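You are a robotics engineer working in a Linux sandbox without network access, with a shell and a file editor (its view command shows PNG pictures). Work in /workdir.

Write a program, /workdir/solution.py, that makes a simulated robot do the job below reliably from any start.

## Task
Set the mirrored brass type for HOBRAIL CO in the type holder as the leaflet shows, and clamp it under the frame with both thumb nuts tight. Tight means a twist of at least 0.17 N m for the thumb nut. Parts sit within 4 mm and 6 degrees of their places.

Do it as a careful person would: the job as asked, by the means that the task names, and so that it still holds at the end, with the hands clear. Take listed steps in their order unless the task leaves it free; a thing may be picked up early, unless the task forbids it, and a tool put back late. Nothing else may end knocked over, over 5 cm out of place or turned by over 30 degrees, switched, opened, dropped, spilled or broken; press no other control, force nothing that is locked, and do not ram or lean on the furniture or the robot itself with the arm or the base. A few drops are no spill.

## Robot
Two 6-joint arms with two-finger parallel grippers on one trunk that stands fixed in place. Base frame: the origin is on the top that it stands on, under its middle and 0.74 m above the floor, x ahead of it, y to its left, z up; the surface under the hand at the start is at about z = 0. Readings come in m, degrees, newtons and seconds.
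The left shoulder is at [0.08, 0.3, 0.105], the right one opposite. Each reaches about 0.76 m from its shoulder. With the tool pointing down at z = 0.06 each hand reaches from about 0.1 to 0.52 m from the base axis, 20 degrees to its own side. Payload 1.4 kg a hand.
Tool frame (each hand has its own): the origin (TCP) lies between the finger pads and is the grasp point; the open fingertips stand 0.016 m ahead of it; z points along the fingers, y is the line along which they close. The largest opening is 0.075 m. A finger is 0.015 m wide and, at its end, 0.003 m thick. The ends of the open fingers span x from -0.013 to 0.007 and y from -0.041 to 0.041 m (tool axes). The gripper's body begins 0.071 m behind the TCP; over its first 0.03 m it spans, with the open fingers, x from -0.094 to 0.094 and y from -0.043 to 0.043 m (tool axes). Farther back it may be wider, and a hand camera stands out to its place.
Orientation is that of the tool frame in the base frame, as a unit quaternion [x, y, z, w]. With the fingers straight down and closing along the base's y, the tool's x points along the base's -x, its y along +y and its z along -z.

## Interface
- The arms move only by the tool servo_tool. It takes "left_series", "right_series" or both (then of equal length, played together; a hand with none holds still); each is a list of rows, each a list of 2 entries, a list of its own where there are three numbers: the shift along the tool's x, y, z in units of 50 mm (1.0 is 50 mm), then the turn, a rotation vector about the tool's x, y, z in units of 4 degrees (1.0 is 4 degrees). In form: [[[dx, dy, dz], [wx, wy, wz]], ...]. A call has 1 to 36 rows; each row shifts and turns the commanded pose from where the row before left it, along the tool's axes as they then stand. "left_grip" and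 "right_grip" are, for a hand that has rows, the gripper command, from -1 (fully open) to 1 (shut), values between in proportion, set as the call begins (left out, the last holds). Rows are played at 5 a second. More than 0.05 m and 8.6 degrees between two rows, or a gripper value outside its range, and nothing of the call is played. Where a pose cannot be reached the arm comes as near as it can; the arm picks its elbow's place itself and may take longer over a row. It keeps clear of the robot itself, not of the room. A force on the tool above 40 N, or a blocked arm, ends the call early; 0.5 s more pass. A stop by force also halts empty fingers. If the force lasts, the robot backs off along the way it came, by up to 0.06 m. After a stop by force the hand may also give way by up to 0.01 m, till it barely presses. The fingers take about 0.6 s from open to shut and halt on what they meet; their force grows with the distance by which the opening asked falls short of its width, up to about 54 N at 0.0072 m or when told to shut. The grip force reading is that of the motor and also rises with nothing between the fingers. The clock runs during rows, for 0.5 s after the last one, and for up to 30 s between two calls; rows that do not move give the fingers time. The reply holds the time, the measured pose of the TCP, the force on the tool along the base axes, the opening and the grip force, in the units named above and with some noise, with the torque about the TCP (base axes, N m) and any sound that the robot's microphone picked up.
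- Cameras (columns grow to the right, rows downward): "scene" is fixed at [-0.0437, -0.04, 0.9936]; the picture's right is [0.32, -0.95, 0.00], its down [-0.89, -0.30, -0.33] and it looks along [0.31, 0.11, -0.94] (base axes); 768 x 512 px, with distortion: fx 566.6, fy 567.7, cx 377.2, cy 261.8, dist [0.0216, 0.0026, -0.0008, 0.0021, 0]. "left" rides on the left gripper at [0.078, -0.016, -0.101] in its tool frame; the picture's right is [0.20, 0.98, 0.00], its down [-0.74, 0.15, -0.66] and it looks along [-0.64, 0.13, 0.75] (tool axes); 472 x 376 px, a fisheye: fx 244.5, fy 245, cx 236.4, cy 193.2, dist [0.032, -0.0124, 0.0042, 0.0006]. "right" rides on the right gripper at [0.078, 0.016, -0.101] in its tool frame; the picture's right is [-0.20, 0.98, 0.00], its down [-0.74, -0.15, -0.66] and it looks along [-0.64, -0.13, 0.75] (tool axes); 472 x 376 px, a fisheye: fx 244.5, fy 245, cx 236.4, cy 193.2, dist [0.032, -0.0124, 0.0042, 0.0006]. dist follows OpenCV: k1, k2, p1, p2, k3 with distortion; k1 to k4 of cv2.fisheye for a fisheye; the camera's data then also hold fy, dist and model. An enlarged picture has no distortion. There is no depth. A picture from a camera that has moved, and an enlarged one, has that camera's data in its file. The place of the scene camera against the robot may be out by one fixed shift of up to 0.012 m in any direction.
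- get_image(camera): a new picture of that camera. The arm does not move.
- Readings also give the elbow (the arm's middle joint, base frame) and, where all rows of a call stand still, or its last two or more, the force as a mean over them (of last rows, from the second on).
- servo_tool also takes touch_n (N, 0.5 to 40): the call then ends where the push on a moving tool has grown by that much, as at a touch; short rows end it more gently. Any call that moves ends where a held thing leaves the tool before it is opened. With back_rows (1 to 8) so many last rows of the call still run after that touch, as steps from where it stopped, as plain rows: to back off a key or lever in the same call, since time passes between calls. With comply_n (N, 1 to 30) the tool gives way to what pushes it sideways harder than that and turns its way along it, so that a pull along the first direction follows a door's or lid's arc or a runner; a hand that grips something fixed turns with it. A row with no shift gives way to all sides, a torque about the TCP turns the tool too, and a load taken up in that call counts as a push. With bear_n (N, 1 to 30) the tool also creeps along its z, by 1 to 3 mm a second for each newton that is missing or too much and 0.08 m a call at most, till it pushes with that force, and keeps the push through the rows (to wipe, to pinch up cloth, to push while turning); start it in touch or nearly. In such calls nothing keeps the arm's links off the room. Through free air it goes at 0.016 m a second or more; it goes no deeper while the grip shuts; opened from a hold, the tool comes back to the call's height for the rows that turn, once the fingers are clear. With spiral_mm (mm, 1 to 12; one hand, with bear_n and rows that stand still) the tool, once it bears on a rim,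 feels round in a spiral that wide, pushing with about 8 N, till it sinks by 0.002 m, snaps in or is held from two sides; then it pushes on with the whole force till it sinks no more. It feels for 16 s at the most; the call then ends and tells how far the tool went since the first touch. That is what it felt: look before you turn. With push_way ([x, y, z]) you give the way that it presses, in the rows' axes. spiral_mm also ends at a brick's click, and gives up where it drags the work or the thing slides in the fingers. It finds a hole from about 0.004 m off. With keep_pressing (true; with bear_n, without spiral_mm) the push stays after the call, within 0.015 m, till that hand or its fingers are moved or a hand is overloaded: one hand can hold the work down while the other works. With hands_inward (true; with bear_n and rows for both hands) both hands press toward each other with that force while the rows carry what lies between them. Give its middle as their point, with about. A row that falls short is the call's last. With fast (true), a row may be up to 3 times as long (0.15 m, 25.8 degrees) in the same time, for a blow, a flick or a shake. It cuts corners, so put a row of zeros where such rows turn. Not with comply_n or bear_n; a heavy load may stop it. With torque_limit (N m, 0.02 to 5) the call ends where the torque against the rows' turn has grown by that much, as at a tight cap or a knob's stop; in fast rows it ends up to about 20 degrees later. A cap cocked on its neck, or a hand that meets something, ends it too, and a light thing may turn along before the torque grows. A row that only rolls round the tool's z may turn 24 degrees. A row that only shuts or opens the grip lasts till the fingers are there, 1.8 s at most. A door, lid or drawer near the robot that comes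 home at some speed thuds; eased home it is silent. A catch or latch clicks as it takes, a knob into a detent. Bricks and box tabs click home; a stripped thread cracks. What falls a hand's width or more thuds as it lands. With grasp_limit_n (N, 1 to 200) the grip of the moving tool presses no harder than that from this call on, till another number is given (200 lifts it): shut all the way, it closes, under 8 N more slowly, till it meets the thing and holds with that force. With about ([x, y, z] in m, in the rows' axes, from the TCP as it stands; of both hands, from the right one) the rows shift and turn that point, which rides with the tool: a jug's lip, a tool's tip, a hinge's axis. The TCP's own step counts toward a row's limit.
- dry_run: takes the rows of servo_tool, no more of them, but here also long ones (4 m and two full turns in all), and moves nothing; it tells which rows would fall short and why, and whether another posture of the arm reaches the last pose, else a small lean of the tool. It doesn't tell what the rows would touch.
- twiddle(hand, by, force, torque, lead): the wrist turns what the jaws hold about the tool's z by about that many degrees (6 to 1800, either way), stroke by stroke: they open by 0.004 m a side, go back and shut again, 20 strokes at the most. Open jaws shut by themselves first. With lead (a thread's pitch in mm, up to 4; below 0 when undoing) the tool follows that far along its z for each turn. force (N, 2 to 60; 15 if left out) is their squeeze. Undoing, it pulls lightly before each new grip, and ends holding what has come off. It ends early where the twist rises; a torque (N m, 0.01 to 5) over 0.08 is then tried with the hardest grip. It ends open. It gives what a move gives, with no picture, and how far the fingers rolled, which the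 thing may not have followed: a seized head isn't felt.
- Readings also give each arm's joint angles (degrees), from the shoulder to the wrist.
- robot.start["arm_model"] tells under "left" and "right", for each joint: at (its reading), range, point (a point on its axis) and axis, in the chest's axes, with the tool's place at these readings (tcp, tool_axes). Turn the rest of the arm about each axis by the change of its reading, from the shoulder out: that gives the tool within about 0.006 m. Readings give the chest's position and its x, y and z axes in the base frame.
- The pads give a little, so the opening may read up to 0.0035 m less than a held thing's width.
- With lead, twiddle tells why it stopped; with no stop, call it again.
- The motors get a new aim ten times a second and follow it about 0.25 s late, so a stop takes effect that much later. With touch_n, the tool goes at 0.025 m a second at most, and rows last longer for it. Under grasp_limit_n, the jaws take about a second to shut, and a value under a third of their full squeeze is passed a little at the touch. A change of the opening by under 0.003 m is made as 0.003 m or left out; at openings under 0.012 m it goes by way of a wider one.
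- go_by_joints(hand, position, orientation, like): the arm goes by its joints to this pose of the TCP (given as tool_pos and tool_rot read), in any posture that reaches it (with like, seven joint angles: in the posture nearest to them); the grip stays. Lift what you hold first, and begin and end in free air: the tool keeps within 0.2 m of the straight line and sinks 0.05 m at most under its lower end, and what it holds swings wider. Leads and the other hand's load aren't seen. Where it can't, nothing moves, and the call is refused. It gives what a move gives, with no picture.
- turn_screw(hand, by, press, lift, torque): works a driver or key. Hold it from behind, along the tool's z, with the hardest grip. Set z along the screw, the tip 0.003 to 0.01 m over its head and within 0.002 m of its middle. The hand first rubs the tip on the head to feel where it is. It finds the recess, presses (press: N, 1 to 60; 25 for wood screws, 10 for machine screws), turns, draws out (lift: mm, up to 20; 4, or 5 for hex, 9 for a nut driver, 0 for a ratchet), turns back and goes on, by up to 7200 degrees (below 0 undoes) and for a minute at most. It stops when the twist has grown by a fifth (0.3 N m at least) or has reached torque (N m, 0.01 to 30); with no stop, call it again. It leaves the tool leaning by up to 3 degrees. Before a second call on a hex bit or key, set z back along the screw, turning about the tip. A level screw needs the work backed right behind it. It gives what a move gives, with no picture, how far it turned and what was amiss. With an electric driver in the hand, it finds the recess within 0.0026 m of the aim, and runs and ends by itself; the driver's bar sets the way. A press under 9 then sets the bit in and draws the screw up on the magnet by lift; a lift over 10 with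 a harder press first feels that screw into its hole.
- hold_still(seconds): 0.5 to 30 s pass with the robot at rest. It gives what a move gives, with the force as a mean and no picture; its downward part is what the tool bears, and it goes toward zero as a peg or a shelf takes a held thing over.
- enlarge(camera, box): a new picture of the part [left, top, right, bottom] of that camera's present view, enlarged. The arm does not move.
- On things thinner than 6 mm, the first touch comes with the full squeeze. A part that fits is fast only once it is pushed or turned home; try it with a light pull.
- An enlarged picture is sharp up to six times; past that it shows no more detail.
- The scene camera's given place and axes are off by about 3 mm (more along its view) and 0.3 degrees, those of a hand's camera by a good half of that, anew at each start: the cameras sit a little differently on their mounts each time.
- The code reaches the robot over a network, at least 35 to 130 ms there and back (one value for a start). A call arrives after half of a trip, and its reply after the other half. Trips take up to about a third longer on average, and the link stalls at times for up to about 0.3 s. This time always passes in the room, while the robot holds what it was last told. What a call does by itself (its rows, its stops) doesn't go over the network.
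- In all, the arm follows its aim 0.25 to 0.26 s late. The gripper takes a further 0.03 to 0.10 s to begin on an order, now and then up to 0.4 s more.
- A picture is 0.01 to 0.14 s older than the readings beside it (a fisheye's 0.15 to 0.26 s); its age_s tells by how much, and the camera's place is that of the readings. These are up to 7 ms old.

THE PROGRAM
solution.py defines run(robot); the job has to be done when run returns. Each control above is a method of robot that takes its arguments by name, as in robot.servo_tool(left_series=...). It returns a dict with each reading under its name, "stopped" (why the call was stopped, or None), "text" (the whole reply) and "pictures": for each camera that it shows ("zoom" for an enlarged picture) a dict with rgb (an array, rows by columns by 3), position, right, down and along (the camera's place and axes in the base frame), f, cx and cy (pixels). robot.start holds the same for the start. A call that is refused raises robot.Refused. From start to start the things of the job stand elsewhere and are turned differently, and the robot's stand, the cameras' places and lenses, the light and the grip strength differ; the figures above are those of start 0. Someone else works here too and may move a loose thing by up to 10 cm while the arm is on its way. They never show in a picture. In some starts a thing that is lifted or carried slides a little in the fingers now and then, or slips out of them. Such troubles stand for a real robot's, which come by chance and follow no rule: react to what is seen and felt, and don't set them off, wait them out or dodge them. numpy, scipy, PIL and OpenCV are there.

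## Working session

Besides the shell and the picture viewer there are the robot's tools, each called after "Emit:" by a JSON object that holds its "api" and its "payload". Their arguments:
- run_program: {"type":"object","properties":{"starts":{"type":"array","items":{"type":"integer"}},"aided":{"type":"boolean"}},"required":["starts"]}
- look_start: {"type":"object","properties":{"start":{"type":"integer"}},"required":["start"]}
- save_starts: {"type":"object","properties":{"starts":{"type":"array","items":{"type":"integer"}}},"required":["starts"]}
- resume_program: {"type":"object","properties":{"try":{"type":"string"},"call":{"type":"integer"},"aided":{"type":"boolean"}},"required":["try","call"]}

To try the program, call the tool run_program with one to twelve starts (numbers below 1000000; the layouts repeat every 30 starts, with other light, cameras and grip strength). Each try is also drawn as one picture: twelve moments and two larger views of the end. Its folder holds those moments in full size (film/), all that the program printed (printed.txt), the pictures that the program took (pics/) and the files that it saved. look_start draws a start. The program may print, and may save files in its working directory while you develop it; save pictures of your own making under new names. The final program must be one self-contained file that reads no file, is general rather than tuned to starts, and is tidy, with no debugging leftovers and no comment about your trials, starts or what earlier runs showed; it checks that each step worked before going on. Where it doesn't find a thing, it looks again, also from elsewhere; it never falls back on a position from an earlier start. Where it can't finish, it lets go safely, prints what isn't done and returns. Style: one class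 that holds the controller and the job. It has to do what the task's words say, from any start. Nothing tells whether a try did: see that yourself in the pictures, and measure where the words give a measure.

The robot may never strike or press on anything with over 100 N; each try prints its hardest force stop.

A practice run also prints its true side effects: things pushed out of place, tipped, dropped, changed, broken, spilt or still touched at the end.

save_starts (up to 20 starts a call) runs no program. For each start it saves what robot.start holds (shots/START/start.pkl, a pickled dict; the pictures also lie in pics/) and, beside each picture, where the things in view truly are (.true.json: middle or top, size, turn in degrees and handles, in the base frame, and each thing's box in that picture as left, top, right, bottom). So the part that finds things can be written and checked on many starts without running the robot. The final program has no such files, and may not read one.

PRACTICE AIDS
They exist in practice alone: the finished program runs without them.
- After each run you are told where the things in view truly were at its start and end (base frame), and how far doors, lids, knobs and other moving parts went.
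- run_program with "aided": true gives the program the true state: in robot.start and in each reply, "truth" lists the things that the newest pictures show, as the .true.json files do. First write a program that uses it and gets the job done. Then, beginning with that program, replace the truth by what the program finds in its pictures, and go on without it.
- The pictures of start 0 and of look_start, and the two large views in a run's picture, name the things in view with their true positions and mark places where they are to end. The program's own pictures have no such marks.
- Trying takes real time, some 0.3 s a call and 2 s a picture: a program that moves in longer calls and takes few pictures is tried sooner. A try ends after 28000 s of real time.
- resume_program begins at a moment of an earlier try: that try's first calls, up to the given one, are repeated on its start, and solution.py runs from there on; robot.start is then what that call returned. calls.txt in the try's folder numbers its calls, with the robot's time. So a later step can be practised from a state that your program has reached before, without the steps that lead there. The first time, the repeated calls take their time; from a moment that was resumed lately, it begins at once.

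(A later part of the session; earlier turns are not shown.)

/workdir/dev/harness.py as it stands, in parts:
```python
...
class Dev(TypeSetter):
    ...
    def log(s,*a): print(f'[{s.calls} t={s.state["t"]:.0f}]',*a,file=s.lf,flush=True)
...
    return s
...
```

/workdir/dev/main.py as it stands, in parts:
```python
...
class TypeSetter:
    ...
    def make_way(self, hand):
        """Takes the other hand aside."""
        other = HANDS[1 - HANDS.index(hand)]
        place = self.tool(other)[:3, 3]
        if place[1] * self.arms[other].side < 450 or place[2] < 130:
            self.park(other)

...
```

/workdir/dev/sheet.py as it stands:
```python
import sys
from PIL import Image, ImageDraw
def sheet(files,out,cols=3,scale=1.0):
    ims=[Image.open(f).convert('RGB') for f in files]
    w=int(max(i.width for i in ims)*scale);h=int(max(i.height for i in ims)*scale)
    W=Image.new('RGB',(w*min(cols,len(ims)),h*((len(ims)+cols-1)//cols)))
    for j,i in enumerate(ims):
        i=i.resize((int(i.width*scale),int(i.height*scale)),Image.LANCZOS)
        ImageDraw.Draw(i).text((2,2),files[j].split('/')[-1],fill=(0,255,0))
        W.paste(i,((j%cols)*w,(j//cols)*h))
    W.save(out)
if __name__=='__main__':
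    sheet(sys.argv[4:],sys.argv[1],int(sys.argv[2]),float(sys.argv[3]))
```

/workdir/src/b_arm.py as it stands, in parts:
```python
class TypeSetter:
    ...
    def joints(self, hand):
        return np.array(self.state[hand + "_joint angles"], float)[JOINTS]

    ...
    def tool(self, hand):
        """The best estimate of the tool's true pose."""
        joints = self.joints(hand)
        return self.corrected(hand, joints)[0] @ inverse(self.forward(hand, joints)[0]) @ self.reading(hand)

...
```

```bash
        return Record(hand=key[0], grasp=part.shape.grasps[key[1]], stop=stop)

    # ---- Picking and carrying ----

    def around(self, hand, part, where, margin):
        """The points that a picture of a part should hold; of a long one, the stretch from the camera to past the fingers."""
        if part is not self.holder and part is not self.frame:
            return carry(where, box_corners(part.shape.corners.min(0) - margin, part.shape.corners.max(0) + margin))
        tool = self.tool(hand)
        eye, tip = carry(tool, [self.arms[hand].mount[:3, 3], TIP])
        ahead = rotation([0, 0, heading(-tool[:3, 0])])
        ends = np.array([eye - ahead[:, 0] * 15, tip + ahead[:, 0] * (margin + 35)])
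        ends[:, 2] = where[2, 3] + part.shape.plane
        return np.vstack([ends + ahead[:, 1] * side for side in (-36, 36)])

    def look_at(self, hand, part, place, turn):
        """The pose of a lying part as this hand's camera sees it now; None if it is not where it was."""
        view = self.shoot(hand, self.around(hand, part, part.pose, 20))
        found = view and self.locate(view, part, part.pose, place, turn)
        if not found or found.share < 0.25 or found.strain > 7 or self.judge(found) < 0.6:
            return None
        seen = self.absorb(found)
        part.pose = self.settled(part, seen)
        return seen

    def settled(self, part, seen):
        """The pose in which a part seen so must lie on the floor under it."""
        rest = max(part.shape.rests, key=lambda rest: rest[2, :3] @ seen[2, :3])
        if part.shape.period == 0:
            seen = seen @ pose(turn=[0, 0, (heading(seen[2]) - heading(rest[2])) * (abs(rest[2, 2]) < 0.5)])
        middle = carry(seen, part.shape.corners).mean(0)
        flat = pose([0, 0, self.floor(middle) + part.raised], [0, 0, heading((seen @ inverse(rest))[:3, 0])]) @ rest
        flat[:2, 3] += (middle - carry(flat, part.shape.corners).mean(0))[:2]
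        return flat

    def pick(self, hand, part, grasp):
        """Takes a part, aiming by the hand's camera on the way down; tells whether it is held."""
        arm = self.arms[hand]
        self.grip(hand, grasp.width + 14)
        self.travel(hand, pose([0, 0, 45]) @ part.pose @ grasp.pose)
        for height, place, turn in ((18, 4, 4), (1, 2, 2)):
            for _ in range(3):
                seen = self.look_at(hand, part, place, turn)
                if seen is None:
                    return False
                target = pose([0, 0, height]) @ seen @ grasp.pose
                if height > 1 or np.linalg.norm(difference(target, self.tool(hand))[:2]) < 2.5:
                    break
                self.move(hand, pose([0, 0, 17]) @ target)
            self.move(hand, target, step=8)
        for attempt in range(5):
            seen = self.look_at(hand, part, 2, 2)
            if seen is None or attempt == 4 or (abs(difference(seen @ grasp.pose, self.tool(hand))[:3]) < [1.3, 1.3, 1]).all():
                break
            self.move(hand, seen @ grasp.pose)
        before = inverse(part.pose if seen is None else seen) @ self.tool(hand)
        self.grip(hand, 0, grasp_limit_n=200 if part is self.frame else 30)
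        self.play(hand, [STILL] * 2)
        if abs(self.opening(hand) + 0.6 - grasp.width) > 2:
            return False
        arm.load, arm.grasp, part.raised = part, self.squared(before, grasp), 0.0
        self.shift(hand, [0, 0, 45], step=10)
        return self.check_load(hand)

    @staticmethod
    def squared(actual, grasp):
        """The grasp once the closing pads have centred the part and turned it flat against them."""
        error = difference(inverse(actual), inverse(grasp.pose))
        return inverse(nudged(inverse(grasp.pose), error * [1, 0, 1, 0, 1, 0]))

    def check_load(self, hand):
        """Measures how the held part sits in the fingers; tells whether it is still there."""
        arm, tool = self.arms[hand], self.tool(hand)
        part, guess = arm.load, tool @ inverse(arm.grasp)
        if self.opening(hand) < 6:
            return False
        view = self.shoot(hand, self.around(hand, part, guess, 12))
        fits = [self.fit(view, part.shape, guess, spread_along(pose(turn=tool[:3, :3]), [slide, 0.8, slide, 0.5, tilt, 0.5]), view.blockers)
                for slide, tilt in ((1.5, 3), (4, 8))]
        found = max((found for found in fits if found), key=lambda found: found.score, default=None)
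        if found is None or found.score < 0.5:
            return False
        arm.grasp = inverse(found.pose) @ tool
        return True

    def release(self, hand, width):
        """Opens the fingers a little and lifts them clear."""
        self.grip(hand, width + 9)
        self.arms[hand].load = None
        self.shift(hand, [0, 0, 40], step=10)

    def put_down(self, hand, where):
        """Sets the held part down at a free place; tells whether it is then seen there."""
        arm = self.arms[hand]
        part, width = arm.load, self.opening(hand)
        self.travel(hand, pose([0, 0, 40]) @ where @ arm.grasp)
        self.check_load(hand)
        self.move(hand, pose([0, 0, 7]) @ where @ arm.grasp, step=10)
        self.move(hand, pose([0, 0, -3]) @ where @ arm.grasp, step=3)
        part.pose = self.settled(part, self.tool(hand) @ inverse(arm.grasp))
        self.release(hand, width)
        return self.look_at(hand, part, 3, 4) is not None

    def give_up(self, hand, part):
        """Frees the hand of a part, and forgets where the part is unless it was seen put down."""
        arm = self.arms[hand]
        if arm.load is part and self.opening(hand) > 6:
            lying = self.settled(part, self.tool(hand) @ inverse(arm.grasp))
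            middle = carry(lying, part.shape.corners).mean(0) * [1, 1, 0] + [0, 0, self.floor(lying[:3, 3])]
            stops = [pose(spot, [0, 0, yaw]) @ pose(-middle) @ lying for spot in self.free_spots(part) for yaw in range(0, 360, 30)]
            efforts = [self.effort(hand, stop @ arm.grasp, 40, self.obstacles(part)) for stop in stops]
            if self.put_down(hand, stops[int(np.argmin([np.inf if effort is None else effort for effort in efforts]))]):
                return
        else:
            self.mirages.append((part.shape.name, carry(part.pose, part.shape.corners).mean(0)))
            self.release(hand, part.shape.width + 5)
        part.pose = None

    def fetch(self, part, seat):
        """Gets a part into a hand that can take it to its seat, by way of free places if need be; returns that hand."""
        for _ in range(10):
            move = (part.pose is not None or self.search(part)) and self.plan(part, seat)
            if not move:
                return None
            self.make_way(move.hand)
            if not self.pick(move.hand, part, move.grasp):
                self.give_up(move.hand, part)
            elif move.stop is None:
                return move.hand
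            elif not self.put_down(move.hand, move.stop):
                part.pose = None
        return None

E
cat > src/f_job.py <<'E'
    # ---- Working in the holder ----

    def see_holder(self, hand, margin=10, learn=False):
        """A fit of the holder with what is set in it, through this hand's camera; None if it is not where it was."""
        holder = self.holder
        shape, members = self.assembly(holder)
        view = self.shoot(hand, self.around(hand, holder, holder.pose, margin))
        found = view and self.fit(view, shape, holder.pose, self.view_spread(view, holder.pose, 1 + learn, 0.3),
                                  view.blockers + self.obstacles(*members))
        if not found or found.score < 0.55 or found.strain > 7:
            return None
        if learn:
            found.pose = self.absorb(found)
            holder.pose = self.levelled(found.pose, BOARD_TOP)
        return found

    def held_in(self, hand, frame):
        """The pose of the held part in another pose's frame."""
        return inverse(frame) @ self.tool(hand) @ inverse(self.arms[hand].grasp)

    def align(self, hand, goal, tolerance, tries=5):
        """Brings the held part to a pose in the holder's frame; returns the holder's pose as last seen."""
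        for attempt in range(tries):
            found = self.opening(hand) > 6 and self.see_holder(hand)
            if not found:
                return None
            if attempt == tries - 1 or (abs(difference(goal, self.held_in(hand, found.pose))) < tolerance).all():
                return found.pose
            self.move(hand, found.pose @ goal @ self.arms[hand].grasp, step=8)

    def lead(self, hand, holder, *goals, **options):
        """Leads the held part through poses in the holder's frame; returns its pose there as then seen."""
        self.move(hand, *[holder @ goal @ self.arms[hand].grasp for goal in goals], step=2.5, **options)
        found = self.opening(hand) > 6 and self.see_holder(hand)
        return self.held_in(hand, found.pose) if found else None

    def line_end(self):
        """Where the set line ends, and where it would end without gaps."""
        done = [block for block in self.blocks if block.seat is not None]
        packed = sum(block.shape.width for block in done) - SLOT_SIZE[0] / 2
        return max(packed, done[-1].seat[0, 3] + done[-1].shape.width / 2) if done else packed, packed

    @staticmethod
    def in_slot(x, y=0.0, z=SLOT_FLOOR, roll=0.0, pitch=0.0):
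        """A block's pose in the holder's frame."""
        return pose([x, y, z], rotation([roll, pitch, 0]) @ rotation([0, 0, 180]))

    def set_block(self, hand, block, attempt):
        """Tips the held block into the slot, one edge first, and slides it against the line."""
        arm, half, rim, at = self.arms[hand], block.shape.width / 2, HOLDER_SIZE[2], self.in_slot
        end, packed = self.line_end()
        home, tight = packed + half, SLOT_SIZE[0] / 2 - end - 2 * half < 14
        start = end + half + (5 if tight else 8)
        entry = home - 6 if tight else start

        def ease(side):
            joints = self.solve(hand, self.holder.pose @ at(home, 0, 40, 8 * side) @ arm.grasp)
            return -1 if joints is None else min(self.slack(hand, joints), 8)

        side = max((1, -1) if attempt % 2 else (-1, 1), key=ease)
        roll, offset = 8 * side, 2.5 * side
        self.travel(hand, self.holder.pose @ at(start, offset, 60, roll) @ arm.grasp)
        if not self.check_load(hand) or not self.see_holder(hand, 60, learn=True):
            return False
        if not 11 < carry(arm.grasp, TIP)[2] < 20 or arm.grasp[2, 2] > -0.75:
            return False
        self.move(hand, self.holder.pose @ at(start, offset, 43, roll) @ arm.grasp, step=8)
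        holder = self.align(hand, at(start, offset, 42, roll), [2, 2, 4, 2, 2, 1.5])
        holder = holder if holder is None else self.align(hand, at(start, offset, 27, roll), [1.8, 1.1, 1.5, 2, 2, 1])
        if holder is None:
            return False
        now = self.lead(hand, holder, at(entry, offset, 26.5, roll, 2 * tight), at(entry, offset, rim - 2.5, roll, 2 * tight),
                        at(entry, -6 * side, rim - 4.5, roll, 2 * tight), at(entry, -4 * side, SLOT_FLOOR + 3, 0, 3),
                        at(entry, 0, SLOT_FLOOR + 2.5, 0, 3))
        if now is not None and now[2, 3] < rim - 1 and abs(now[1, 3]) < 1.8:
            now = self.lead(hand, holder, at(home - 9, 0, SLOT_FLOOR + 2, 0, 3), at(home - 7, 0, SLOT_FLOOR - 7, 0, 3),
                            at(home - 3, 0, SLOT_FLOOR - 3, 0, 2), onward=True)
        if now is None or now[2, 3] > SLOT_FLOOR + 3 or abs(now[1, 3]) > 1.8 or now[0, 3] > end + half + 5:
            self.move(hand, holder @ at(start, 0, 45) @ arm.grasp, step=5, onward=True)
            return False
        block.seat = at(min(max(now[0, 3], home), end + half + 2))
        self.release(hand, HEAD_DEPTH)
        return True

    def measure_line(self, hand):
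        """Measures the seats of the set blocks that show from where the hand is; returns those blocks."""
        seen, measured = self.see_holder(hand, 130, learn=True), []
        for block in self.blocks:
            if seen and block.seat is not None:
                guess, view = seen.pose @ block.seat, seen.view
                found = self.fit(view, block.shape, guess, spread_along(guess, [1.5, 0.6, 0.2, 0.2, 0.2, 1.5]),
                                 view.blockers + self.obstacles(block))
                if found and found.share > 0.25 and self.judge(found) > 0.55:
                    where = inverse(seen.pose) @ found.pose
                    block.seat = pose([*where[:2, 3], SLOT_FLOOR], [0, 0, heading(where[:3, 0])])
                    measured.append(block)
        return measured

    def choose(self, part):
        """Of like loose parts, gives this one the place that is farthest to the right."""
        twins = [other for other in self.loose() if other.shape is part.shape]
        for other, where in zip(twins, sorted((other.pose for other in twins), key=lambda where: np.inf if where is None else where[1, 3])):
            other.pose = where

    def add_block(self, block):
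        self.choose(block)
        for attempt in range(4):
            hand = self.fetch(block, self.in_slot(self.line_end()[0] + block.shape.width / 2 + 2, 0, SLOT_FLOOR + 4))
            if hand is None:
                return False
            if self.set_block(hand, block, attempt) or (self.opening(hand) > 6 and self.set_block(hand, block, attempt + 1)):
                self.move(hand, pose([0, 0, 40]) @ self.tool(hand), **{hand + "_grip": -1})
                self.measure_line(hand)
                return True
            self.give_up(hand, block)
        return False

    def prepare(self):
        """Finds the board, the holder and the frame, and calibrates both arms on them."""
        if not self.find_board():
            return False
        self.walls = self.surroundings()
        if not self.find_long(self.holder) or not self.find_long(self.frame):
            return False
        self.rests = placed(self.frame.shape.solids, pose([0, 0, -self.frame.raised + 4]) @ self.frame.pose)
        if not self.search(self.blocks[0]):
            return False
        for hand in HANDS:
            self.make_way(hand)
            self.travel(hand, pointing_down([280, 250 * self.arms[hand].side, 120], 0), 120)
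            self.calibrate_mount(hand)
            self.grip(hand, 30)
            self.calibrate_arm(hand)
        return True
E
python3 - <<'E'
s=open('/workdir/dev/harness.py').read()
a=s.index("    def see_holder"); b=s.index("    def snapshot")
s=s[:a]+'''    def see_holder(s,h,*a,**k):
        s.keep=True; r=super().see_holder(h,*a,**k); s.keep=False
        if s.arms[h].load is not None: s.note(h,r and r.pose,'')
        return r
    def fit(s,*a,**k):
        f=super().fit(*a,**k)
        if s.keep: s.show('fit',f)
        return f
    def plan(s,part,seat):
        t=time.time(); r=super().plan(part,seat)
        s.log('PLAN',part.shape.name,part.pose[:3,3].round(),r and (r.hand,r.grasp.axis,r.grasp.pose[:3,2].round(2),r.stop if r.stop is None else (r.stop[:3,3].round(),r.stop[2,:3].round(1))),f'{time.time()-t:.1f}s'); return r
    def search(s,part):
        t=time.time(); s.log('SEARCH',part.shape.name); r=super().search(part)
        s.log('SEARCHED',r,f'{time.time()-t:.0f}s',[(p.shape.name,None if p.pose is None else (*p.pose[:2,3].round().astype(int).tolist(),round(p.pose[2,2]))) for p in s.loose()]); return r
    def spot(s,view,*a):
        r=super().spot(view,*a)
        if r: s.log('  spot',view.camera,[(f.shape.name,f.pose[:2,3].round().astype(int).tolist(),round(f.pose[2,2]),round(float(f.merit),2)) for f in r])
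        return r
    def give_up(s,h,part):
        s.log('GIVEUP',h,part.shape.name,'w',round(s.opening(h),1)); return super().give_up(h,part)
    def set_block(s,h,b,a):
        r=super().set_block(h,b,a); s.log('SET',b.shape.name,h,r); return r
    def measure_line(s,h):
        r=super().measure_line(h); x=-87.2; o=[]
        for b in s.blocks:
            w=b.shape.width
            if any(b is q for q in r):
                t=s.true_rel(b.shape.name,s.holder.pose@b.seat)
                o.append(f'{b.shape.name} {b.seat[0,3]-x-w/2:.1f},{b.seat[1,3]:.1f}'+(f'({float(t[6:].split()[0].rstrip("]"))-x-w/2:.1f})' if t and t[6]!=' ' else f'({float(t[6:].split()[0])-x-w/2:.1f})' if t else ''))
            x+=w
        s.log('LINE',' '.join(o)); return r
    def calibrate_mount(s,h):
        r=super().calibrate_mount(h); s.log('mount',h,r,s.arms[h].mount_error); return r
'''+s[b:]
s=s.replace("s.keep=True; ok=super().check_load(hand); s.keep=False","s.keep=True; ok=super().check_load(hand); s.keep=False")
s=s.replace("def restore(name):\n    s=Dev.__new__(Dev); s.__dict__.update(pickle.load(open(name,'rb'))); s.lf=sys.stdout; return s","def restore(name,robot=None):\n    s=Dev.__new__(Dev); s.__dict__.update(pickle.load(open(name,'rb'))); s.lf=open('dbg.txt','w') if robot else sys.stdout\n    if robot: s.robot=robot; s.state=robot.start if 't' in robot.start else s.state\n    return s")
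open('/workdir/dev/harness.py','w').write(s)
E
dev/build.sh
cat > solution.py <<'E'
import sys; sys.path.insert(0,'/workdir/dev')
from harness import *
def run(robot):
    s=Dev(robot)
    if not s.prepare(): print('prepare failed'); return
    s.snapshot(f'snap{s.calls}.pkl')
    for b in s.blocks:
        if not s.add_block(b): print('failed',b.shape.name); return
        s.snapshot(f'snap{s.calls}.pkl')
E
```

```text
(no output)
```

Emit:
{"api": "run_program", "payload": {"starts": [12,1], "aided": true}}

```text
start 12: the program ran to its end; ended at 414 s after 344 calls; force stops 0; side effects: none; picture: runs/013_start12/film.png
truly, at the start (base frame, m): type holder middle [0.275, 0.09, 0.03], turned -90.0 degrees; letter h block middle [0.194, -0.162, 0.024], turned -19.0 degrees; letter o block middle [0.273, 0.469, 0.024], turned 47.0 degrees; letter b block middle [0.477, -0.189, 0.024], turned -15.0 degrees; letter r block middle [0.431, 0.335, 0.024], turned 157.0 degrees; letter a block middle [0.255, 0.328, 0.024], turned -170.0 degrees; letter i block middle [0.492, 0.068, 0.024], turned 92.0 degrees; letter l block middle [0.438, -0.022, 0.024], turned 166.0 degrees; spacer block middle [0.182, 0.337, 0.024], turned -57.0 degrees; letter c block middle [0.196, -0.217, 0.024], turned -101.0 degrees; letter o block middle [0.477, 0.124, 0.024], turned 23.0 degrees; clamp frame middle [0.38, 0.09, 0.024], turned -90.0 degrees; thumb nut middle [0.464, 0.294, 0.02], turned -176.0 degrees; thumb nut middle [0.423, -0.071, 0.02], turned 84.0 degrees; type board middle [0.345, 0.09, 0.01], turned -90.0 degrees; blue t-shirt middle [0.282, -0.519, 0.032], its own corners (two of the hem, then the upper outer ends) [[0.361, -0.515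, 0.001], [0.289, -0.523, 0.001], [0.233, -0.421, 0.001], [0.337, -0.596, 0.001]], the middle of its top edge [0.198, -0.497, 0.005], 20% lying open
truly, at the end (base frame, m): type holder middle [0.275, 0.09, 0.03], turned -90.0 degrees; letter o block middle [0.28, 0.474, 0.024], turned 40.0 degrees; letter b block middle [0.477, -0.189, 0.024], turned -15.0 degrees; letter r block middle [0.431, 0.335, 0.024], turned 157.0 degrees; letter a block middle [0.255, 0.328, 0.024], turned -170.0 degrees; letter i block middle [0.492, 0.068, 0.024], turned 92.0 degrees; letter l block middle [0.438, -0.022, 0.024], turned 166.0 degrees; spacer block middle [0.182, 0.337, 0.024], turned -57.0 degrees; letter o block middle [0.247, 0.462, 0.024], turned -30.0 degrees; clamp frame middle [0.38, 0.09, 0.024], turned -90.0 degrees; thumb nut middle [0.464, 0.294, 0.02], turned -176.0 degrees; thumb nut middle [0.423, -0.071, 0.02], turned 83.0 degrees; blue t-shirt middle [0.282, -0.519, 0.032], its own corners (two of the hem, then the upper outer ends) [[0.361, -0.515, 0.001], [0.289, -0.523, 0.001], [0.233, -0.421, 0.001], [0.337, -0.596, 0.001]], the middle of its top edge [0.198, -0.497, 0.005], 20% lying open; type board middle [0.345, 0.09, 0.01], turned -90.0 degrees
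failed O

start 1: the program ran to its end; ended at 886 s after 605 calls; force stops 0; side effects: none; picture: runs/013_start1/film.png
truly, at the start (base frame, m): type holder middle [0.238, 0.018, 0.03], turned -108.0 degrees; letter h block middle [0.195, -0.214, 0.024], turned -19.0 degrees; letter o block middle [0.319, 0.417, 0.024], turned -143.0 degrees; letter b block middle [0.428, -0.162, 0.024], turned -102.0 degrees; letter r block middle [0.406, 0.411, 0.024], turned -139.0 degrees; letter a block middle [0.2, 0.303, 0.024], turned -160.0 degrees; letter i block middle [0.493, 0.01, 0.024], turned -126.0 degrees; letter l block middle [0.448, 0.112, 0.024], turned -32.0 degrees; spacer block middle [0.185, 0.338, 0.024], turned -98.0 degrees; letter c block middle [0.34, -0.208, 0.024], turned 144.0 degrees; letter o block middle [0.491, 0.097, 0.024], turned 173.0 degrees; clamp frame middle [0.38, 0.09, 0.024], turned -90.0 degrees; thumb nut middle [0.439, 0.197, 0.02], turned 96.0 degrees; thumb nut middle [0.412, -0.079, 0.02], turned 61.0 degrees; type board middle [0.345, 0.09, 0.01], turned -90.0 degrees; blue t-shirt middle [0.282, -0.519, 0.032], its own corners (two of the hem, then the upper outer ends) [[0.361, -0.515, 0.001], [0.289, -0.523, 0.001], [0.233, -0.421, 0.001], [0.337, -0.596, 0.001]], the middle of its top edge [0.198, -0.497, 0.005], 20% lying open
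truly, at the end (base frame, m): type holder middle [0.238, 0.018, 0.03], turned -108.0 degrees; letter h block middle [0.214, -0.056, 0.036], turned 72.0 degrees; letter o block middle [0.262, 0.09, 0.036], turned 72.0 degrees; letter b block middle [0.226, -0.021, 0.036], turned -108.0 degrees; letter r block middle [0.231, -0.005, 0.036], turned -108.0 degrees; letter a block middle [0.237, 0.013, 0.036], turned -108.0 degrees; letter i block middle [0.241, 0.029, 0.036], turned -108.0 degrees; letter l block middle [0.246, 0.042, 0.036], turned -108.0 degrees; spacer block middle [0.25, 0.055, 0.036], turned 72.0 degrees; letter c block middle [0.256, 0.07, 0.036], turned -108.0 degrees; letter o block middle [0.22, -0.038, 0.036], turned 72.0 degrees; clamp frame middle [0.38, 0.09, 0.024], turned -90.0 degrees; thumb nut middle [0.439, 0.197, 0.02], turned 96.0 degrees; thumb nut middle [0.412, -0.079, 0.02], turned 61.0 degrees; type board middle [0.345, 0.09, 0.01], turned -90.0 degrees; blue t-shirt middle [0.282, -0.519, 0.032], its own corners (two of the hem, then the upper outer ends) [[0.361, -0.515, 0.001], [0.289, -0.523, 0.001], [0.233, -0.421, 0.001], [0.337, -0.596, 0.001]], the middle of its top edge [0.198, -0.497, 0.005], 20% lying open
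```

```bash
cd /workdir; grep -E "PLAN|SEARCH|GIVEUP|SET|LINE|mount|STOP" runs/013_start1/dbg.txt | cut -c1-260; echo; grep -E "PLAN|SEARCH|GIVEUP|SET|LINE|mount|STOP" runs/013_start12/dbg.txt | cut -c1-260 | head -24;  grep -A14 -m1 "PLAN O" runs/013_start12/dbg.txt | cut -c1-170
```

```text
[8 t=11] SEARCH H
[20 t=20] SEARCHED True 12s [('H', (192, -224, 1)), ('O', (487, 90, 1)), ('B', (426, -170, 1)), ('R', (399, 404, 1)), ('A', (193, 295, 1)), ('I', (490, 3, 1)), ('L', (444, 105, 1)), ('_', None), ('C', (338, -217, 1)), ('O', (312, 410, 1)), ('nut', (409, -87, 1
[22 t=32] mount left True [ 3.79 -0.12 -0.37]
[44 t=82] mount right True [2.1  2.45 0.79]
[60 t=108] PLAN H [ 192. -224.   12.] ('right', 1, array([ 0.,  0., -1.]), None) 0.4s
[92 t=148] SET H right True
[94 t=150] LINE H 1.2,0.0(0.4)
[94 t=150] PLAN O [487.  90.  12.] ('left', 1, array([ 0.26,  0.  , -0.97]), None) 0.5s
[126 t=194] SET O left True
[128 t=196] LINE H -0.1,-0.1(0.4) O 0.4,-0.0(1.0)
[128 t=196] PLAN B [ 426. -170.   12.] ('right', 1, array([ 0.,  0., -1.]), None) 0.2s
[157 t=242] SET B right True
[159 t=244] LINE H 0.2,-0.0(0.4) O 0.4,0.0(0.1) B 0.9,-0.0(1.0)
[159 t=244] PLAN R [399. 404.  12.] ('left', 1, array([ 0.,  0., -1.]), (array([256., 470.,  12.]), array([0., 0., 1.]))) 10.5s
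[180 t=286] PLAN R [254. 470.  12.] ('left', 1, array([ 0.,  0., -1.]), None) 0.3s
[191 t=302] GIVEUP left R w 21.1
[193 t=306] SEARCH R
[205 t=313] SEARCHED True 9s [('R', (253, 471, 1)), ('A', (193, 295, 1)), ('I', (490, 3, 1)), ('L', (444, 105, 1)), ('_', None), ('C', (338, -217, 1)), ('O', (312, 410, 1)), ('nut', (409, -87, 1)), ('nut', (434, 190, 1))]
[205 t=313] PLAN R [253. 471.  12.] ('left', 1, array([ 0.,  0., -1.]), None) 0.2s
[208 t=322] GIVEUP left R w 31.1
[210 t=325] SEARCH R
[221 t=329] SEARCHED True 8s [('R', (216, 417, 1)), ('A', (193, 295, 1)), ('I', (490, 3, 1)), ('L', (444, 105, 1)), ('_', None), ('C', (338, -217, 1)), ('O', (312, 410, 1)), ('nut', (409, -87, 1)), ('nut', (434, 190, 1))]
[221 t=329] PLAN R [216. 417.  12.] ('left', 1, array([ 0.,  0., -1.]), None) 0.2s
[251 t=371] SET R left True
[253 t=372] LINE H -0.3,-0.0(0.4) O 0.8,0.1(0.1) B 1.4,0.1(0.1) R 5.2,0.0(3.9)
[253 t=372] PLAN A [193. 295.  12.] ('left', 1, array([ 0.,  0., -1.]), (array([256., 470.,  12.]), array([0., 0., 1.]))) 8.3s
[273 t=410] PLAN A [256. 470.  12.] ('left', 1, array([ 0.,  0., -1.]), None) 0.2s
[309 t=457] SET A left True
[311 t=458] LINE H -0.3,0.1(0.4) O 0.6,0.1(0.1) B 1.1,0.1(0.1) R 1.5,0.0(0.7)
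[311 t=458] PLAN I [490.   3.  12.] ('right', 1, array([-0.5 ,  0.  , -0.87]), None) 0.5s
[323 t=490] GIVEUP right I w 20.9
[325 t=492] SEARCH I
[338 t=508] SEARCHED True 11s [('I', (488, 3, 1)), ('L', (444, 105, 1)), ('_', None), ('C', (338, -217, 1)), ('O', (312, 410, 1)), ('nut', (409, -87, 1)), ('nut', (434, 190, 1))]
[338 t=508] PLAN I [488.   3.  12.] ('right', 1, array([-0.5 ,  0.  , -0.87]), None) 0.5s
[372 t=555] SET I right True
[374 t=556] LINE O 0.8,0.2(0.1) B 1.0,0.1(0.1) R 1.2,0.1(0.7) A 1.3,-0.1(0.3) I 1.7,0.2(1.0)
[374 t=556] PLAN L [444. 105.  12.] ('left', 1, array([ 0.26,  0.  , -0.97]), None) 0.2s
[405 t=606] SET L left True
[407 t=608] LINE H -0.2,0.0(0.4) O 0.5,0.1(0.1) B 0.8,0.1(0.1) R 1.2,-0.0(0.7) A 1.8,-0.1(0.3) I 2.1,0.4(-0.2) L 5.2,0.1(3.8)
[407 t=608] SEARCH _
[451 t=687] SEARCHED True 36s [('_', (182, 332, 1)), ('C', (338, -217, 1)), ('O', (312, 410, 1)), ('nut', (409, -87, 1)), ('nut', (434, 190, 1))]
[451 t=687] PLAN _ [182. 332.  12.] ('left', 1, array([ 0.,  0., -1.]), None) 0.5s
[474 t=720] SET _ left False
[490 t=738] SET _ left True
[492 t=739] LINE O 0.2,0.1(0.1) B 0.6,0.0(0.1) R 1.1,0.0(0.7) A 1.7,-0.0(0.3) I 2.2,0.6(-0.2) L 2.6,0.2(0.6) _ 5.3,0.3(2.8)
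[492 t=739] PLAN C [ 338. -217.   12.] ('right', 1, array([-0.26,  0.  , -0.97]), None) 0.2s
[525 t=788] SET C right True
[527 t=789] LINE R 1.3,0.1(0.7) A 1.7,0.0(0.3) I 2.0,0.5(-0.2) L 2.4,0.4(0.6) C 3.3,-0.1(0.5)
[527 t=789] PLAN O [312. 410.  12.] ('left', 1, array([ 0.,  0., -1.]), None) 0.4s
[552 t=828] SET O left False
[565 t=841] SET O left False
[565 t=841] GIVEUP left O w 18.1
[572 t=852] PLAN O [302. 395.  12.] ('left', 1, array([ 0.,  0., -1.]), None) 0.5s
[603 t=884] SET O left True
[605 t=886] LINE B 0.4,0.2(0.1) R 1.0,0.1(0.7) A 1.8,0.0(0.3) I 2.2,0.6(-0.2) L 2.6,0.4(0.6) C 3.4,-0.0(0.5) O 5.5,0.2(1.5)

[8 t=11] SEARCH H
[20 t=20] SEARCHED True 15s [('H', (203, -152, 1)), ('O', (488, 134, 1)), ('B', None), ('R', (442, 347, 1)), ('A', None), ('I', (503, 78, 1)), ('L', None), ('_', None), ('C', None), ('O', None), ('nut', (472, 302, 1)), ('nut', None)]
[23 t=39] mount left True [ 2.73  0.67 -0.46]
[42 t=77] mount right True [-0.95 -2.57  5.77]
[56 t=102] PLAN H [ 203. -152.   12.] ('right', 1, array([ 0.,  0., -1.]), None) 0.4s
[95 t=141] SET H right True
[97 t=142] LINE H 0.9,-0.1(0.2)
[97 t=142] PLAN O [488. 134.  12.] ('left', 1, array([ 0.26,  0.  , -0.97]), None) 0.5s
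[122 t=168] SET O left False
[125 t=170] SET O left False
[125 t=170] GIVEUP left O w 18.2
[132 t=182] PLAN O [255. 471.  12.] ('left', 1, array([ 0.,  0., -1.]), None) 0.5s
[179 t=229] SET O left False
[206 t=253] SET O left False
[206 t=253] GIVEUP left O w 18.2
[214 t=269] PLAN O [255. 471.  12.] ('left', 1, array([ 0.,  0., -1.]), None) 0.6s
[260 t=319] SET O left False
[286 t=341] SET O left False
[286 t=341] GIVEUP left O w 18.2
[293 t=351] PLAN O [256. 471.  12.] ('left', 1, array([ 0.,  0., -1.]), None) 0.4s
[324 t=391] SET O left False
[337 t=403] SET O left False
[337 t=403] GIVEUP left O w 18.2
[97 t=142] PLAN O [488. 134.  12.] ('left', 1, array([ 0.26,  0.  , -0.97]), None) 0.5s
[101 t=151] 42 locate left O sc 0.91 sh 1.00 st 1.2 [-1.3  3.6 -1.3  0.2  0.2  0. ] err [ 9.91 13.79] yaw 0.2 tz 0.024 tilt 0
[103 t=153] 43 locate left O sc 0.90 sh 1.00 st 1.0 [ 1.5  1.9 -0.6  0.2 -0.   0.1] err [11.65 15.24] yaw 0.3 tz 0.024 tilt 0
[105 t=154] 44 locate left O sc 0.91 sh 1.00 st 0.3 [-0.3 -0.5 -0.2  0.1 -0.  -0.1] err [11.3  14.39] yaw 0.2 tz 0.024 tilt 0
[107 t=156] 45 locate left O sc 0.91 sh 1.00 st 0.7 [-0.2 -2.   0.1  0.  -0.1 -0.2] err [11.1  12.45] yaw -0.1 tz 0.024 tilt 0
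[109 t=157] 46 locate left O sc 0.90 sh 1.00 st 0.4 [-0.5 -0.8 -0.2  0.  -0.1 -0.1] err [10.57 11.89] yaw -0.1 tz 0.024 tilt 0
[111 t=158] 47 locate left O sc 0.90 sh 1.00 st 0.5 [-0.1 -0.2 -0.4  0.  -0.2 -0. ] err [10.48 11.81] yaw -0.1 tz 0.024 tilt 0
[113 t=159] 48 locate left O sc 0.91 sh 1.00 st 0.6 [ 0.6  0.9  0.4 -0.1 -0.2 -0. ] err [11.05 12.71] yaw -0.2 tz 0.024 tilt 0
[115 t=160] 49 locate left O sc 0.91 sh 1.00 st 0.8 [ 0.6  1.1  0.8 -0.  -0.1  0.2] err [11.54 13.77] yaw 0.0 tz 0.024 tilt 0
[119 t=166] 50 fit left O sc 0.92 sh 0.60 st 1.2 [ 0.6  0.2 -1.6  0.2 -0.2  0.1] err [11.09 14.19] yaw -0.2 tz 0.067 tilt 0
[119 t=166] 51 fit left O sc 0.92 sh 0.61 st 0.6 [ 0.7  0.3 -1.7  0.2 -0.2  0.1] err [11.19 14.23] yaw -0.2 tz 0.067 tilt 0
[119 t=166]    load True w 18.2 F 25.9 in tool [ 1.91 -0.01 30.36] [-0.1  14.27 -0.14]
[121 t=168] 52 fit left O sc 0.88 sh 0.61 st 0.4 [-0.   0.2 -0.1 -0.1 -0.1  0.2] err [10.8  12.26] yaw -0.2 tz 0.1 tilt 5
[121 t=168] 53 fit left O sc 0.88 sh 0.61 st 0.4 [-0.   0.2 -0.1 -0.1 -0.1  0.2] err [10.81 12.27] yaw -0.2 tz 0.1 tilt 5
[121 t=168]    load True w 18.2 F 26.0 in tool [ 1.99  0.14 30.44] [-0.1  14.19 -0.33]
```

```bash
cd /workdir; awk -F'[][ ]' '$2>=121 && $2<=180' runs/013_start12/dbg.txt | grep -vE "locate|fit left O" | cut -c1-170 | head -50
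```

```text
[121 t=168]    load True w 18.2 F 26.0 in tool [ 1.99  0.14 30.44] [-0.1  14.19 -0.33]
[122 t=168] 54 fit None
[122 t=168]     no holder
[122 t=168] SET O left False
[124 t=170]    load True w 18.2 F 26.3 in tool [ 1.85  0.34 30.4 ] [-0.22 14.17 -0.56]
[125 t=170] 57 fit None
[125 t=170]     no holder
[125 t=170] SET O left False
[125 t=170] GIVEUP left O w 18.2
[127 t=175]    load True w 18.2 F 26.2 in tool [ 1.49  0.37 30.13] [-0.09 14.14 -0.67]
[132 t=182] PLAN O [255. 471.  12.] ('left', 1, array([ 0.,  0., -1.]), None) 0.5s
[152 t=200]    load True w 18.2 F 26.9 in tool [-2.61  0.24 30.93] [ 0.02 -0.36 -0.06]
[154 t=206]    load True w 18.2 F 26.9 in tool [-2.36 -0.11 30.8 ] [-0.18 -0.39 -0.24]
[155 t=206] 72 fit left holder sc 0.74 sh 0.29 st 1.9 [-4.9  1.6  0.4 -0.2  0.2 -0.5] err [ 6.69 10.61] yaw 0.0 tz 0.03 tilt 0
[155 t=206]     at [ 83.2 -71.1  62. ] [ 5.2 -0.2 40.9] F [-0.7, 0.0, -1.7] TRUE [ 83.  -70.   61.5] tilt 4
[157 t=207] 73 fit left holder sc 0.73 sh 0.22 st 0.6 [ 0.2 -0.   0.8 -0.2  0.2  0.1] err [ 7.47 10.23] yaw 0.2 tz 0.03 tilt 0
[157 t=207]     at [ 83.  -71.2  61.6] [ 5.  -0.2 40.8] F [0.2, 0.4, -0.7] TRUE [ 83.  -70.   61.5] tilt 4
[159 t=208] 74 fit left holder sc 0.75 sh 0.22 st 0.6 [ 0.2 -0.1  0.7 -0.2  0.1  0.1] err [ 7.48 10.13] yaw 0.2 tz 0.03 tilt 0
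[159 t=208]     at [ 83.  -71.3  61.7] [ 5.  -0.2 40.8] F [0.1, 0.5, -0.8] TRUE [ 83.  -70.   61.5] tilt 4
[161 t=209] 75 fit left holder sc 0.74 sh 0.22 st 1.4 [ 0.  -0.   1.6 -0.1  0.5  0.2] err [ 7.35 10.23] yaw 0.2 tz 0.03 tilt 0
[161 t=209]     at [ 82.9 -71.1  61.2] [ 4.7 -0.  40.8] F [0.0, 0.1, -1.4] TRUE [ 83.  -70.   61.5] tilt 4
[163 t=210] 76 fit left holder sc 0.76 sh 0.22 st 0.6 [ 0.2 -0.1  0.5 -0.2  0.1  0.1] err [ 7.46 10.16] yaw 0.2 tz 0.03 tilt 0
[163 t=210]     at [ 83.  -71.3  61.8] [ 5.1 -0.2 40.8] F [0.0, 0.2, -1.0] TRUE [ 83.  -70.   61.5] tilt 4
[165 t=211] 77 fit left holder sc 0.77 sh 0.22 st 1.4 [ 0.   0.   1.6 -0.1  0.5  0.2] err [ 7.35 10.26] yaw 0.2 tz 0.03 tilt 0
[165 t=211]     at [ 83.  -71.1  61.1] [ 4.7  0.  40.8] F [-0.3, 0.3, -0.7] TRUE [ 83.  -70.   61.5] tilt 4
[166 t=211] 78 fit left holder sc 0.73 sh 0.22 st 1.1 [ 0.1  0.   1.3 -0.   0.4  0.1] err [ 7.36 10.25] yaw 0.2 tz 0.03 tilt 0
[166 t=211]     at [ 83.  -71.1  61.3] [ 4.8  0.  40.8] F [-0.3, 0.3, -0.7] TRUE [ 83.  -70.   61.5] tilt 4
[168 t=212] 79 fit left holder sc 0.77 sh 0.22 st 0.4 [ 0.1 -0.1  0.5 -0.2  0.   0.1] err [ 7.43 10.17] yaw 0.2 tz 0.03 tilt 0
[168 t=212]     at [ 83.  -71.3  61.8] [ 5.1 -0.2 40.9] F [0.1, -0.8, -0.3] TRUE [ 83.  -70.   61.5] tilt 4
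[170 t=212] 80 fit left holder sc 0.73 sh 0.22 st 0.8 [ 0.   0.   1.  -0.   0.3  0.1] err [ 7.34 10.24] yaw 0.2 tz 0.03 tilt 0
[170 t=212]     at [ 83.  -71.3  61.4] [ 4.9  0.  40.8] F [-0.5, 1.5, -1.1] TRUE [ 83.  -70.   61.5] tilt 4
[172 t=213] 81 fit left holder sc 0.75 sh 0.22 st 0.4 [ 0.2 -0.   0.6 -0.1  0.1  0.1] err [ 7.49 10.23] yaw 0.2 tz 0.03 tilt 0
[172 t=213]     at [ 83.  -71.3  61.7] [ 5.1 -0.1 40.9] F [-0.7, 0.7, -1.3] TRUE [ 83.  -70.   61.5] tilt 4
[174 t=214] 82 fit left holder sc 0.76 sh 0.22 st 0.3 [ 0.2 -0.1  0.4 -0.1  0.   0.1] err [ 7.48 10.14] yaw 0.1 tz 0.03 tilt 0
[174 t=214]     at [ 83.1 -71.4  61.8] [ 5.2 -0.2 40.9] F [0.2, -0.2, -1.8] TRUE [ 83.  -71.   61.5] tilt 4
[178 t=227] 83 fit left holder sc 0.76 sh 0.22 st 1.3 [0.1 0.1 1.5 0.  0.4 0.2] err [ 7.43 10.34] yaw 0.3 tz 0.03 tilt 0
[178 t=227]     at [ 82.7 -71.2  61.2] [ 4.8  0.1 40.6] F [-0.3, 1.1, -0.6] TRUE [ 83.  -71.   61.5] tilt 4
[179 t=229] SET O left False
```

```bash
cd /workdir; awk -F'[][ ]' '($2>=236 && $2<=251)||($2>=540 && $2<=553)' runs/013_start1/dbg.txt | grep -E " at " | cut -c1-170 | head -50; ls runs/013_start12/pics | head -60 | grep -E "02[23]|04[12]"; ls runs/013_start1/pics | grep -E "02[12]|04[34]"
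```

```text
[238 t=356]     at [-15.6   1.5  55.1] [-7.8 -0.5  0.2] F [-0.3, 0.1, -1.0] TRUE [-16.74   2.97  53.5 ] tilt 8
[240 t=358]     at [-16.5  -2.1  42. ] [-8.   0.3  0.1] F [-0.2, 0.5, -0.4] TRUE [-19.92  -0.16  40.5 ] tilt 9
[241 t=358]     at [-17.6  -2.1  42.1] [-8.   0.3  0.1] F [-0.2, 0.5, -0.4] TRUE [-19.92  -0.16  40.5 ] tilt 9
[243 t=359]     at [-18.   -1.7  27.4] [-7.9 -0.1 -0.1] F [-0.1, -0.2, -1.2] TRUE [-16.76  -0.19  25.5 ] tilt 9
[245 t=360]     at [-16.6  -1.8  25.9] [-7.9 -0.  -0.5] F [-0.2, -0.1, 0.6] TRUE [-15.81   0.12  24.5 ] tilt 9
[247 t=364]     at [-8.7  0.2 14.4] [-0.2  2.2 -0.2] F [0.0, 0.7, 0.0] TRUE [-11.39  -0.55  12.5 ] tilt 1
[249 t=368]     at [-22.3   0.3  14. ] [0.1 1.7 0.1] F [-1.8, 0.0, 1.9] TRUE [-20.88  -0.47  11.5 ] tilt 1
[542 t=817]     at [82.8  0.6 59.3] [-8.3 -0.5  0.4] F [0.6, -0.4, -1.3] TRUE [81.6   1.28 57.5 ] tilt 8
[544 t=818]     at [81.6 -1.3 43.7] [-9.2  0.3 -0.3] F [-0.4, -0.6, -0.5] TRUE [80.96  0.02 41.5 ] tilt 9
[545 t=818]     at [81.6 -1.3 43.7] [-9.3  0.3 -0.3] F [-0.4, -0.6, -0.5] TRUE [80.96  0.02 41.5 ] tilt 9
[547 t=820]     at [83.5 -2.2 30.3] [-7.1 -0.2 -0.4] F [0.1, -0.5, -0.2] TRUE [82.53 -1.58 27.5 ] tilt 8
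[549 t=821]     at [83.1 -2.5 26.1] [-7.3  0.  -0.1] F [0.0, -0.9, 2.6] TRUE [82.53 -1.58 23.5 ] tilt 8
[551 t=826]     at [74.  -4.  22.3] [-2.7  1.   1.2] F [-0.4, 1.4, 4.9] TRUE [74.61 -3.1  21.5 ] tilt 3
022_zoom.json
022_zoom.png
023_zoom.json
023_zoom.png
021_zoom.json
021_zoom.png
022_zoom.json
022_zoom.png
043_zoom.json
043_zoom.png
044_zoom.json
044_zoom.png
```

```bash
cd /workdir; sed -n '118,122p;152,157p' runs/013_start12/calls.txt | cut -c1-420; python3 dev/sheet.py dev/s.png 4 .7 runs/013_start12/pics/023_zoom.png runs/013_start12/pics/04[12]_zoom.png runs/013_start1/pics/0{22,44}_zoom.png $(ls runs/013_start12/film/* | sed -n 7p) 2>&1 | tail -1; ls runs/013_start12/pics | sed -n '30,50p' | tr '\n' ' '
```

```text
118 165.6 s servo_tool
119 165.6 s enlarge
120 168.3 s servo_tool
121 168.4 s enlarge
122 168.5 s enlarge
152 200.2 s enlarge
153 205.9 s servo_tool
154 205.9 s enlarge
155 206.1 s enlarge
156 206.9 s servo_tool
157 207.0 s enlarge
FileNotFoundError: [Errno 2] No such file or directory: 'runs/013_start12/pics/04[12]_zoom.png'
020_zoom.png 021_zoom.json 021_zoom.png 022_zoom.json 022_zoom.png 023_zoom.json 023_zoom.png 028_zoom.json 028_zoom.png 031_zoom.json 031_zoom.png 033_zoom.json 033_zoom.png 036_zoom.json 036_zoom.png 037_zoom.json 037_zoom.png 039_zoom.json 039_zoom.png 040_zoom.json 040_zoom.png 
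```

```bash
cd /workdir; python3 - <<'E'
import pickle,sys
sys.path.insert(0,'dev'); import main
for n in (52,70,72,83):
    d=pickle.load(open(f'runs/013_start12/v{n:03d}.pkl','rb'))['state']
    print({k:v for k,v in d.items() if 'joint' in k or 'pos' in k or k=='stopped'})
E
ls runs/013_start12/film; python3 dev/sheet.py dev/s.png 3 .8 runs/013_start12/pics/023_zoom.png runs/013_start12/pics/043_zoom.png runs/013_start1/pics/0{22,44}_zoom.png $(ls runs/013_start12/film/* | sed -n 7p) 2>&1 | tail -1; ls runs/013_start12/pics | grep png | sed -n '20,34p' | tr '\n' ' '
```

```text
{'stopped': None, 'left_tool_pos': [0.4345, 0.0783, 0.1149], 'left_joint angles': [30.6, 28.8, 0.0, 70.4, 62.6, 95.5, 21.4], 'right_tool_pos': [0.2688, -0.003, 0.117], 'right_joint angles': [57.9, 35.7, 0.0, 60.4, 89.5, 88.8, -30.5], "left joints allow a turn about the tool's z of": [0.0, -50.0], 'chest position': [0.0, 0.0, 0.105]}
{'stopped': None, 'left_tool_pos': [0.3429, 0.1739, 0.1019], 'left_joint angles': [24.4, 21.0, 0.0, 85.4, 77.6, 84.4, -24.4], 'right_tool_pos': [0.2931, -0.0135, 0.1204], 'right_joint angles': [54.8, 35.0, 0.0, 60.5, 88.0, 91.3, -29.8], "left joints allow a turn about the tool's z of": [0.0, -150.0], 'chest position': [0.0, 0.0, 0.105]}
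{'stopped': None, 'left_tool_pos': [0.3429, 0.1739, 0.1019], 'left_joint angles': [24.4, 21.0, 0.0, 85.4, 77.6, 84.4, -24.4], 'right_tool_pos': [0.2931, -0.0135, 0.1204], 'right_joint angles': [54.8, 35.0, 0.0, 60.5, 88.0, 91.3, -29.8], "left joints allow a turn about the tool's z of": [0.0, -150.0], 'chest position': [0.0, 0.0, 0.105]}
{'stopped': None, 'left_tool_pos': [0.3432, 0.1735, 0.1022], 'left_joint angles': [24.4, 21.0, 0.0, 85.3, 77.6, 84.4, -24.4], 'right_tool_pos': [0.2932, -0.0138, 0.121], 'right_joint angles': [54.8, 35.0, 0.0, 60.5, 88.0, 91.3, -29.8], "left joints allow a turn about the tool's z of": [0.0, -150.0], 'chest position': [0.0, 0.0, 0.105]}
00_0s.png
01_20s.png
02_51s.png
03_79s.png
04_107s.png
05_127s.png
06_159s.png
07_188s.png
08_235s.png
09_278s.png
10_358s.png
11_414s.png
031_zoom.png 033_zoom.png 036_zoom.png 037_zoom.png 039_zoom.png 040_zoom.png 043_zoom.png 044_zoom.png 046_zoom.png 047_zoom.png 051_zoom.png 056_zoom.png 057_zoom.png 059_zoom.png 060_zoom.png 
```

```bash
cd /workdir; cat > solution.py <<'E'
import sys; sys.path.insert(0,'/workdir/dev')
from harness import *
def run(robot):
    s=restore('/workdir/runs/013_start12/snap97.pkl',robot)
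    s.log(s.joints('right'),s.tool('right')[:3,3])
    s.make_way('left'); s.log(s.calls,s.last['text'][:1500])
    s.make_way('left'); s.log(s.calls,s.last['text'][:1500])
E
ls runs/013_start12/*.pkl | grep snap; sed -n '97,100p' runs/013_start12/calls.txt;  python3 dev/sheet.py dev/s.png 4 .75 runs/013_start12/pics/023_zoom.png runs/013_start12/pics/043_zoom.png runs/013_start1/pics/0{22,44}_zoom.png
```

```text
runs/013_start12/snap56.pkl
runs/013_start12/snap97.pkl
97 142.4 s enlarge
98 144.1 s servo_tool
99 145.3 s servo_tool
100 151.3 s servo_tool
```

Emit:
{"api": "resume_program", "payload": {"try": "013_start12", "call": 97}}

```text
start 12: the program ran to its end; ended at 145 s after 2 calls; force stops 0; side effects: none; picture: runs/014_start12/film.png
truly, at the start (base frame, m): type holder middle [0.275, 0.09, 0.03], turned -90.0 degrees; letter h block middle [0.194, -0.162, 0.024], turned -19.0 degrees; letter o block middle [0.273, 0.469, 0.024], turned 47.0 degrees; letter b block middle [0.477, -0.189, 0.024], turned -15.0 degrees; letter r block middle [0.431, 0.335, 0.024], turned 157.0 degrees; letter a block middle [0.255, 0.328, 0.024], turned -170.0 degrees; letter i block middle [0.492, 0.068, 0.024], turned 92.0 degrees; letter l block middle [0.438, -0.022, 0.024], turned 166.0 degrees; spacer block middle [0.182, 0.337, 0.024], turned -57.0 degrees; letter c block middle [0.196, -0.217, 0.024], turned -101.0 degrees; letter o block middle [0.477, 0.124, 0.024], turned 23.0 degrees; clamp frame middle [0.38, 0.09, 0.024], turned -90.0 degrees; thumb nut middle [0.464, 0.294, 0.02], turned -176.0 degrees; thumb nut middle [0.423, -0.071, 0.02], turned 84.0 degrees; type board middle [0.345, 0.09, 0.01], turned -90.0 degrees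; blue t-shirt middle [0.282, -0.519, 0.032], its own corners (two of the hem, then the upper outer ends) [[0.361, -0.515, 0.001], [0.289, -0.523, 0.001], [0.233, -0.421, 0.001], [0.337, -0.596, 0.001]], the middle of its top edge [0.198, -0.497, 0.005], 20% lying open
truly, at the end (base frame, m): type holder middle [0.275, 0.09, 0.03], turned -90.0 degrees; letter h block middle [0.275, 0.012, 0.036], turned 90.0 degrees; letter o block middle [0.273, 0.469, 0.024], turned 47.0 degrees; letter b block middle [0.477, -0.189, 0.024], turned -15.0 degrees; letter r block middle [0.431, 0.335, 0.024], turned 157.0 degrees; letter a block middle [0.255, 0.328, 0.024], turned -170.0 degrees; letter i block middle [0.492, 0.068, 0.024], turned 92.0 degrees; letter l block middle [0.438, -0.022, 0.024], turned 166.0 degrees; spacer block middle [0.182, 0.337, 0.024], turned -57.0 degrees; letter o block middle [0.477, 0.124, 0.024], turned 23.0 degrees; clamp frame middle [0.38, 0.09, 0.024], turned -90.0 degrees; thumb nut middle [0.464, 0.294, 0.02], turned -176.0 degrees; thumb nut middle [0.423, -0.071, 0.02], turned 84.0 degrees; type board middle [0.345, 0.09, 0.01], turned -90.0 degrees; type leaflet middle [0.615, 0.09, 0.133], turned -90.0 degrees
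```

```bash
cd /workdir; cat runs/014*/dbg.txt | cut -c1-1500
```

```text
[97 t=142] [ 57.9  37.1  59.9  87.4  91.4 -30.3] [286.96  18.59 109.77]
[98 t=144] 98 t: 143.6
left_tool_pos: [0.1709, 0.4828, 0.1566]
left_tool_rot: [-0.489, 0.85, 0.078, 0.18]
left_force: [-0.3, -0.4, 0.0]
left_wrist_torque: [-0.02, 0.01, -0.03]
left_grip_width: 0.0304
left_finger_force: 0.2
left_joint angles: [-60.9, -23.4, 0.0, 116.2, 64.8, 87.1, -0.5]
left_elbow: [0.0191, 0.226, 0.347]
right_tool_pos: [0.2865, -0.0046, 0.1157]
right_tool_rot: [-0.686, 0.727, -0.017, -0.028]
right_force: [-0.6, -1.1, -0.3]
right_wrist_torque: [0.03, -0.02, 0.02]
right_grip_width: 0.0749
right_finger_force: 0.1
right_joint angles: [56.5, 35.8, 0.0, 60.4, 87.5, 91.2, -30.1]
right_elbow: [0.1562, -0.1552, 0.3191]
right hand out of reach, approached as far as the arm can: row 2 (row 2: joint 4 at its end (1 is at the shoulder); short by 0.013 m and 2.0 degrees)
right joints allow a turn about the tool's z of: [10.0, -90.0]
chest position: [0.0, 0.0, 0.105]
chest axes: [[1.0, 0.0, 0.0], [0.0, 1.0, 0.0], [0.0, 0.0, 1.0]]
[99 t=145] 99 t: 144.8
left_tool_pos: [0.1708, 0.4828, 0.1566]
left_tool_rot: [-0.489, 0.85, 0.078, 0.18]
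left_force: [0.2, -0.2, 0.5]
left_wrist_torque: [0.04, 0.0, 0.04]
left_grip_width: 0.0304
left_finger_force: 0.0
left_joint angles: [-61.0, -23.4, 0.0, 116.2, 64.8, 87.1, -0.5]
left_elbow: [0.0191, 0.226, 0.347]
right_tool_pos: [0.2985, -0.02, 0.1244]
right_tool_rot: [-0.662, 0.749, -0.016, -0.022]
right_force: [0.2, 0.6, 0.4]
right_wrist_torque: [0.0, -0.02, -0.01]
right_grip_width: 0.0749
right_finger_force: 0.0
right_joint angles: [53.6, 34.1, 0.0, 60.9, 87.8, 91.3, -29.3]
right_elbow: [0.1601, -0.165, 0.3241]
right hand out of reach, approached as far as the arm can: row 3 (row 3: joint 4 at its end (1 is at the shoulder); short by 0.024 m and 4.0 degrees)
right joints allow a turn about the tool's z of: [10.0, -90.0]
chest position: [0.0, 0.0, 0.105]
chest axes: [[1.0, 0.0, 0.0], [0.0, 1.0, 0.0], [0.0, 0.0, 1.0]]
```

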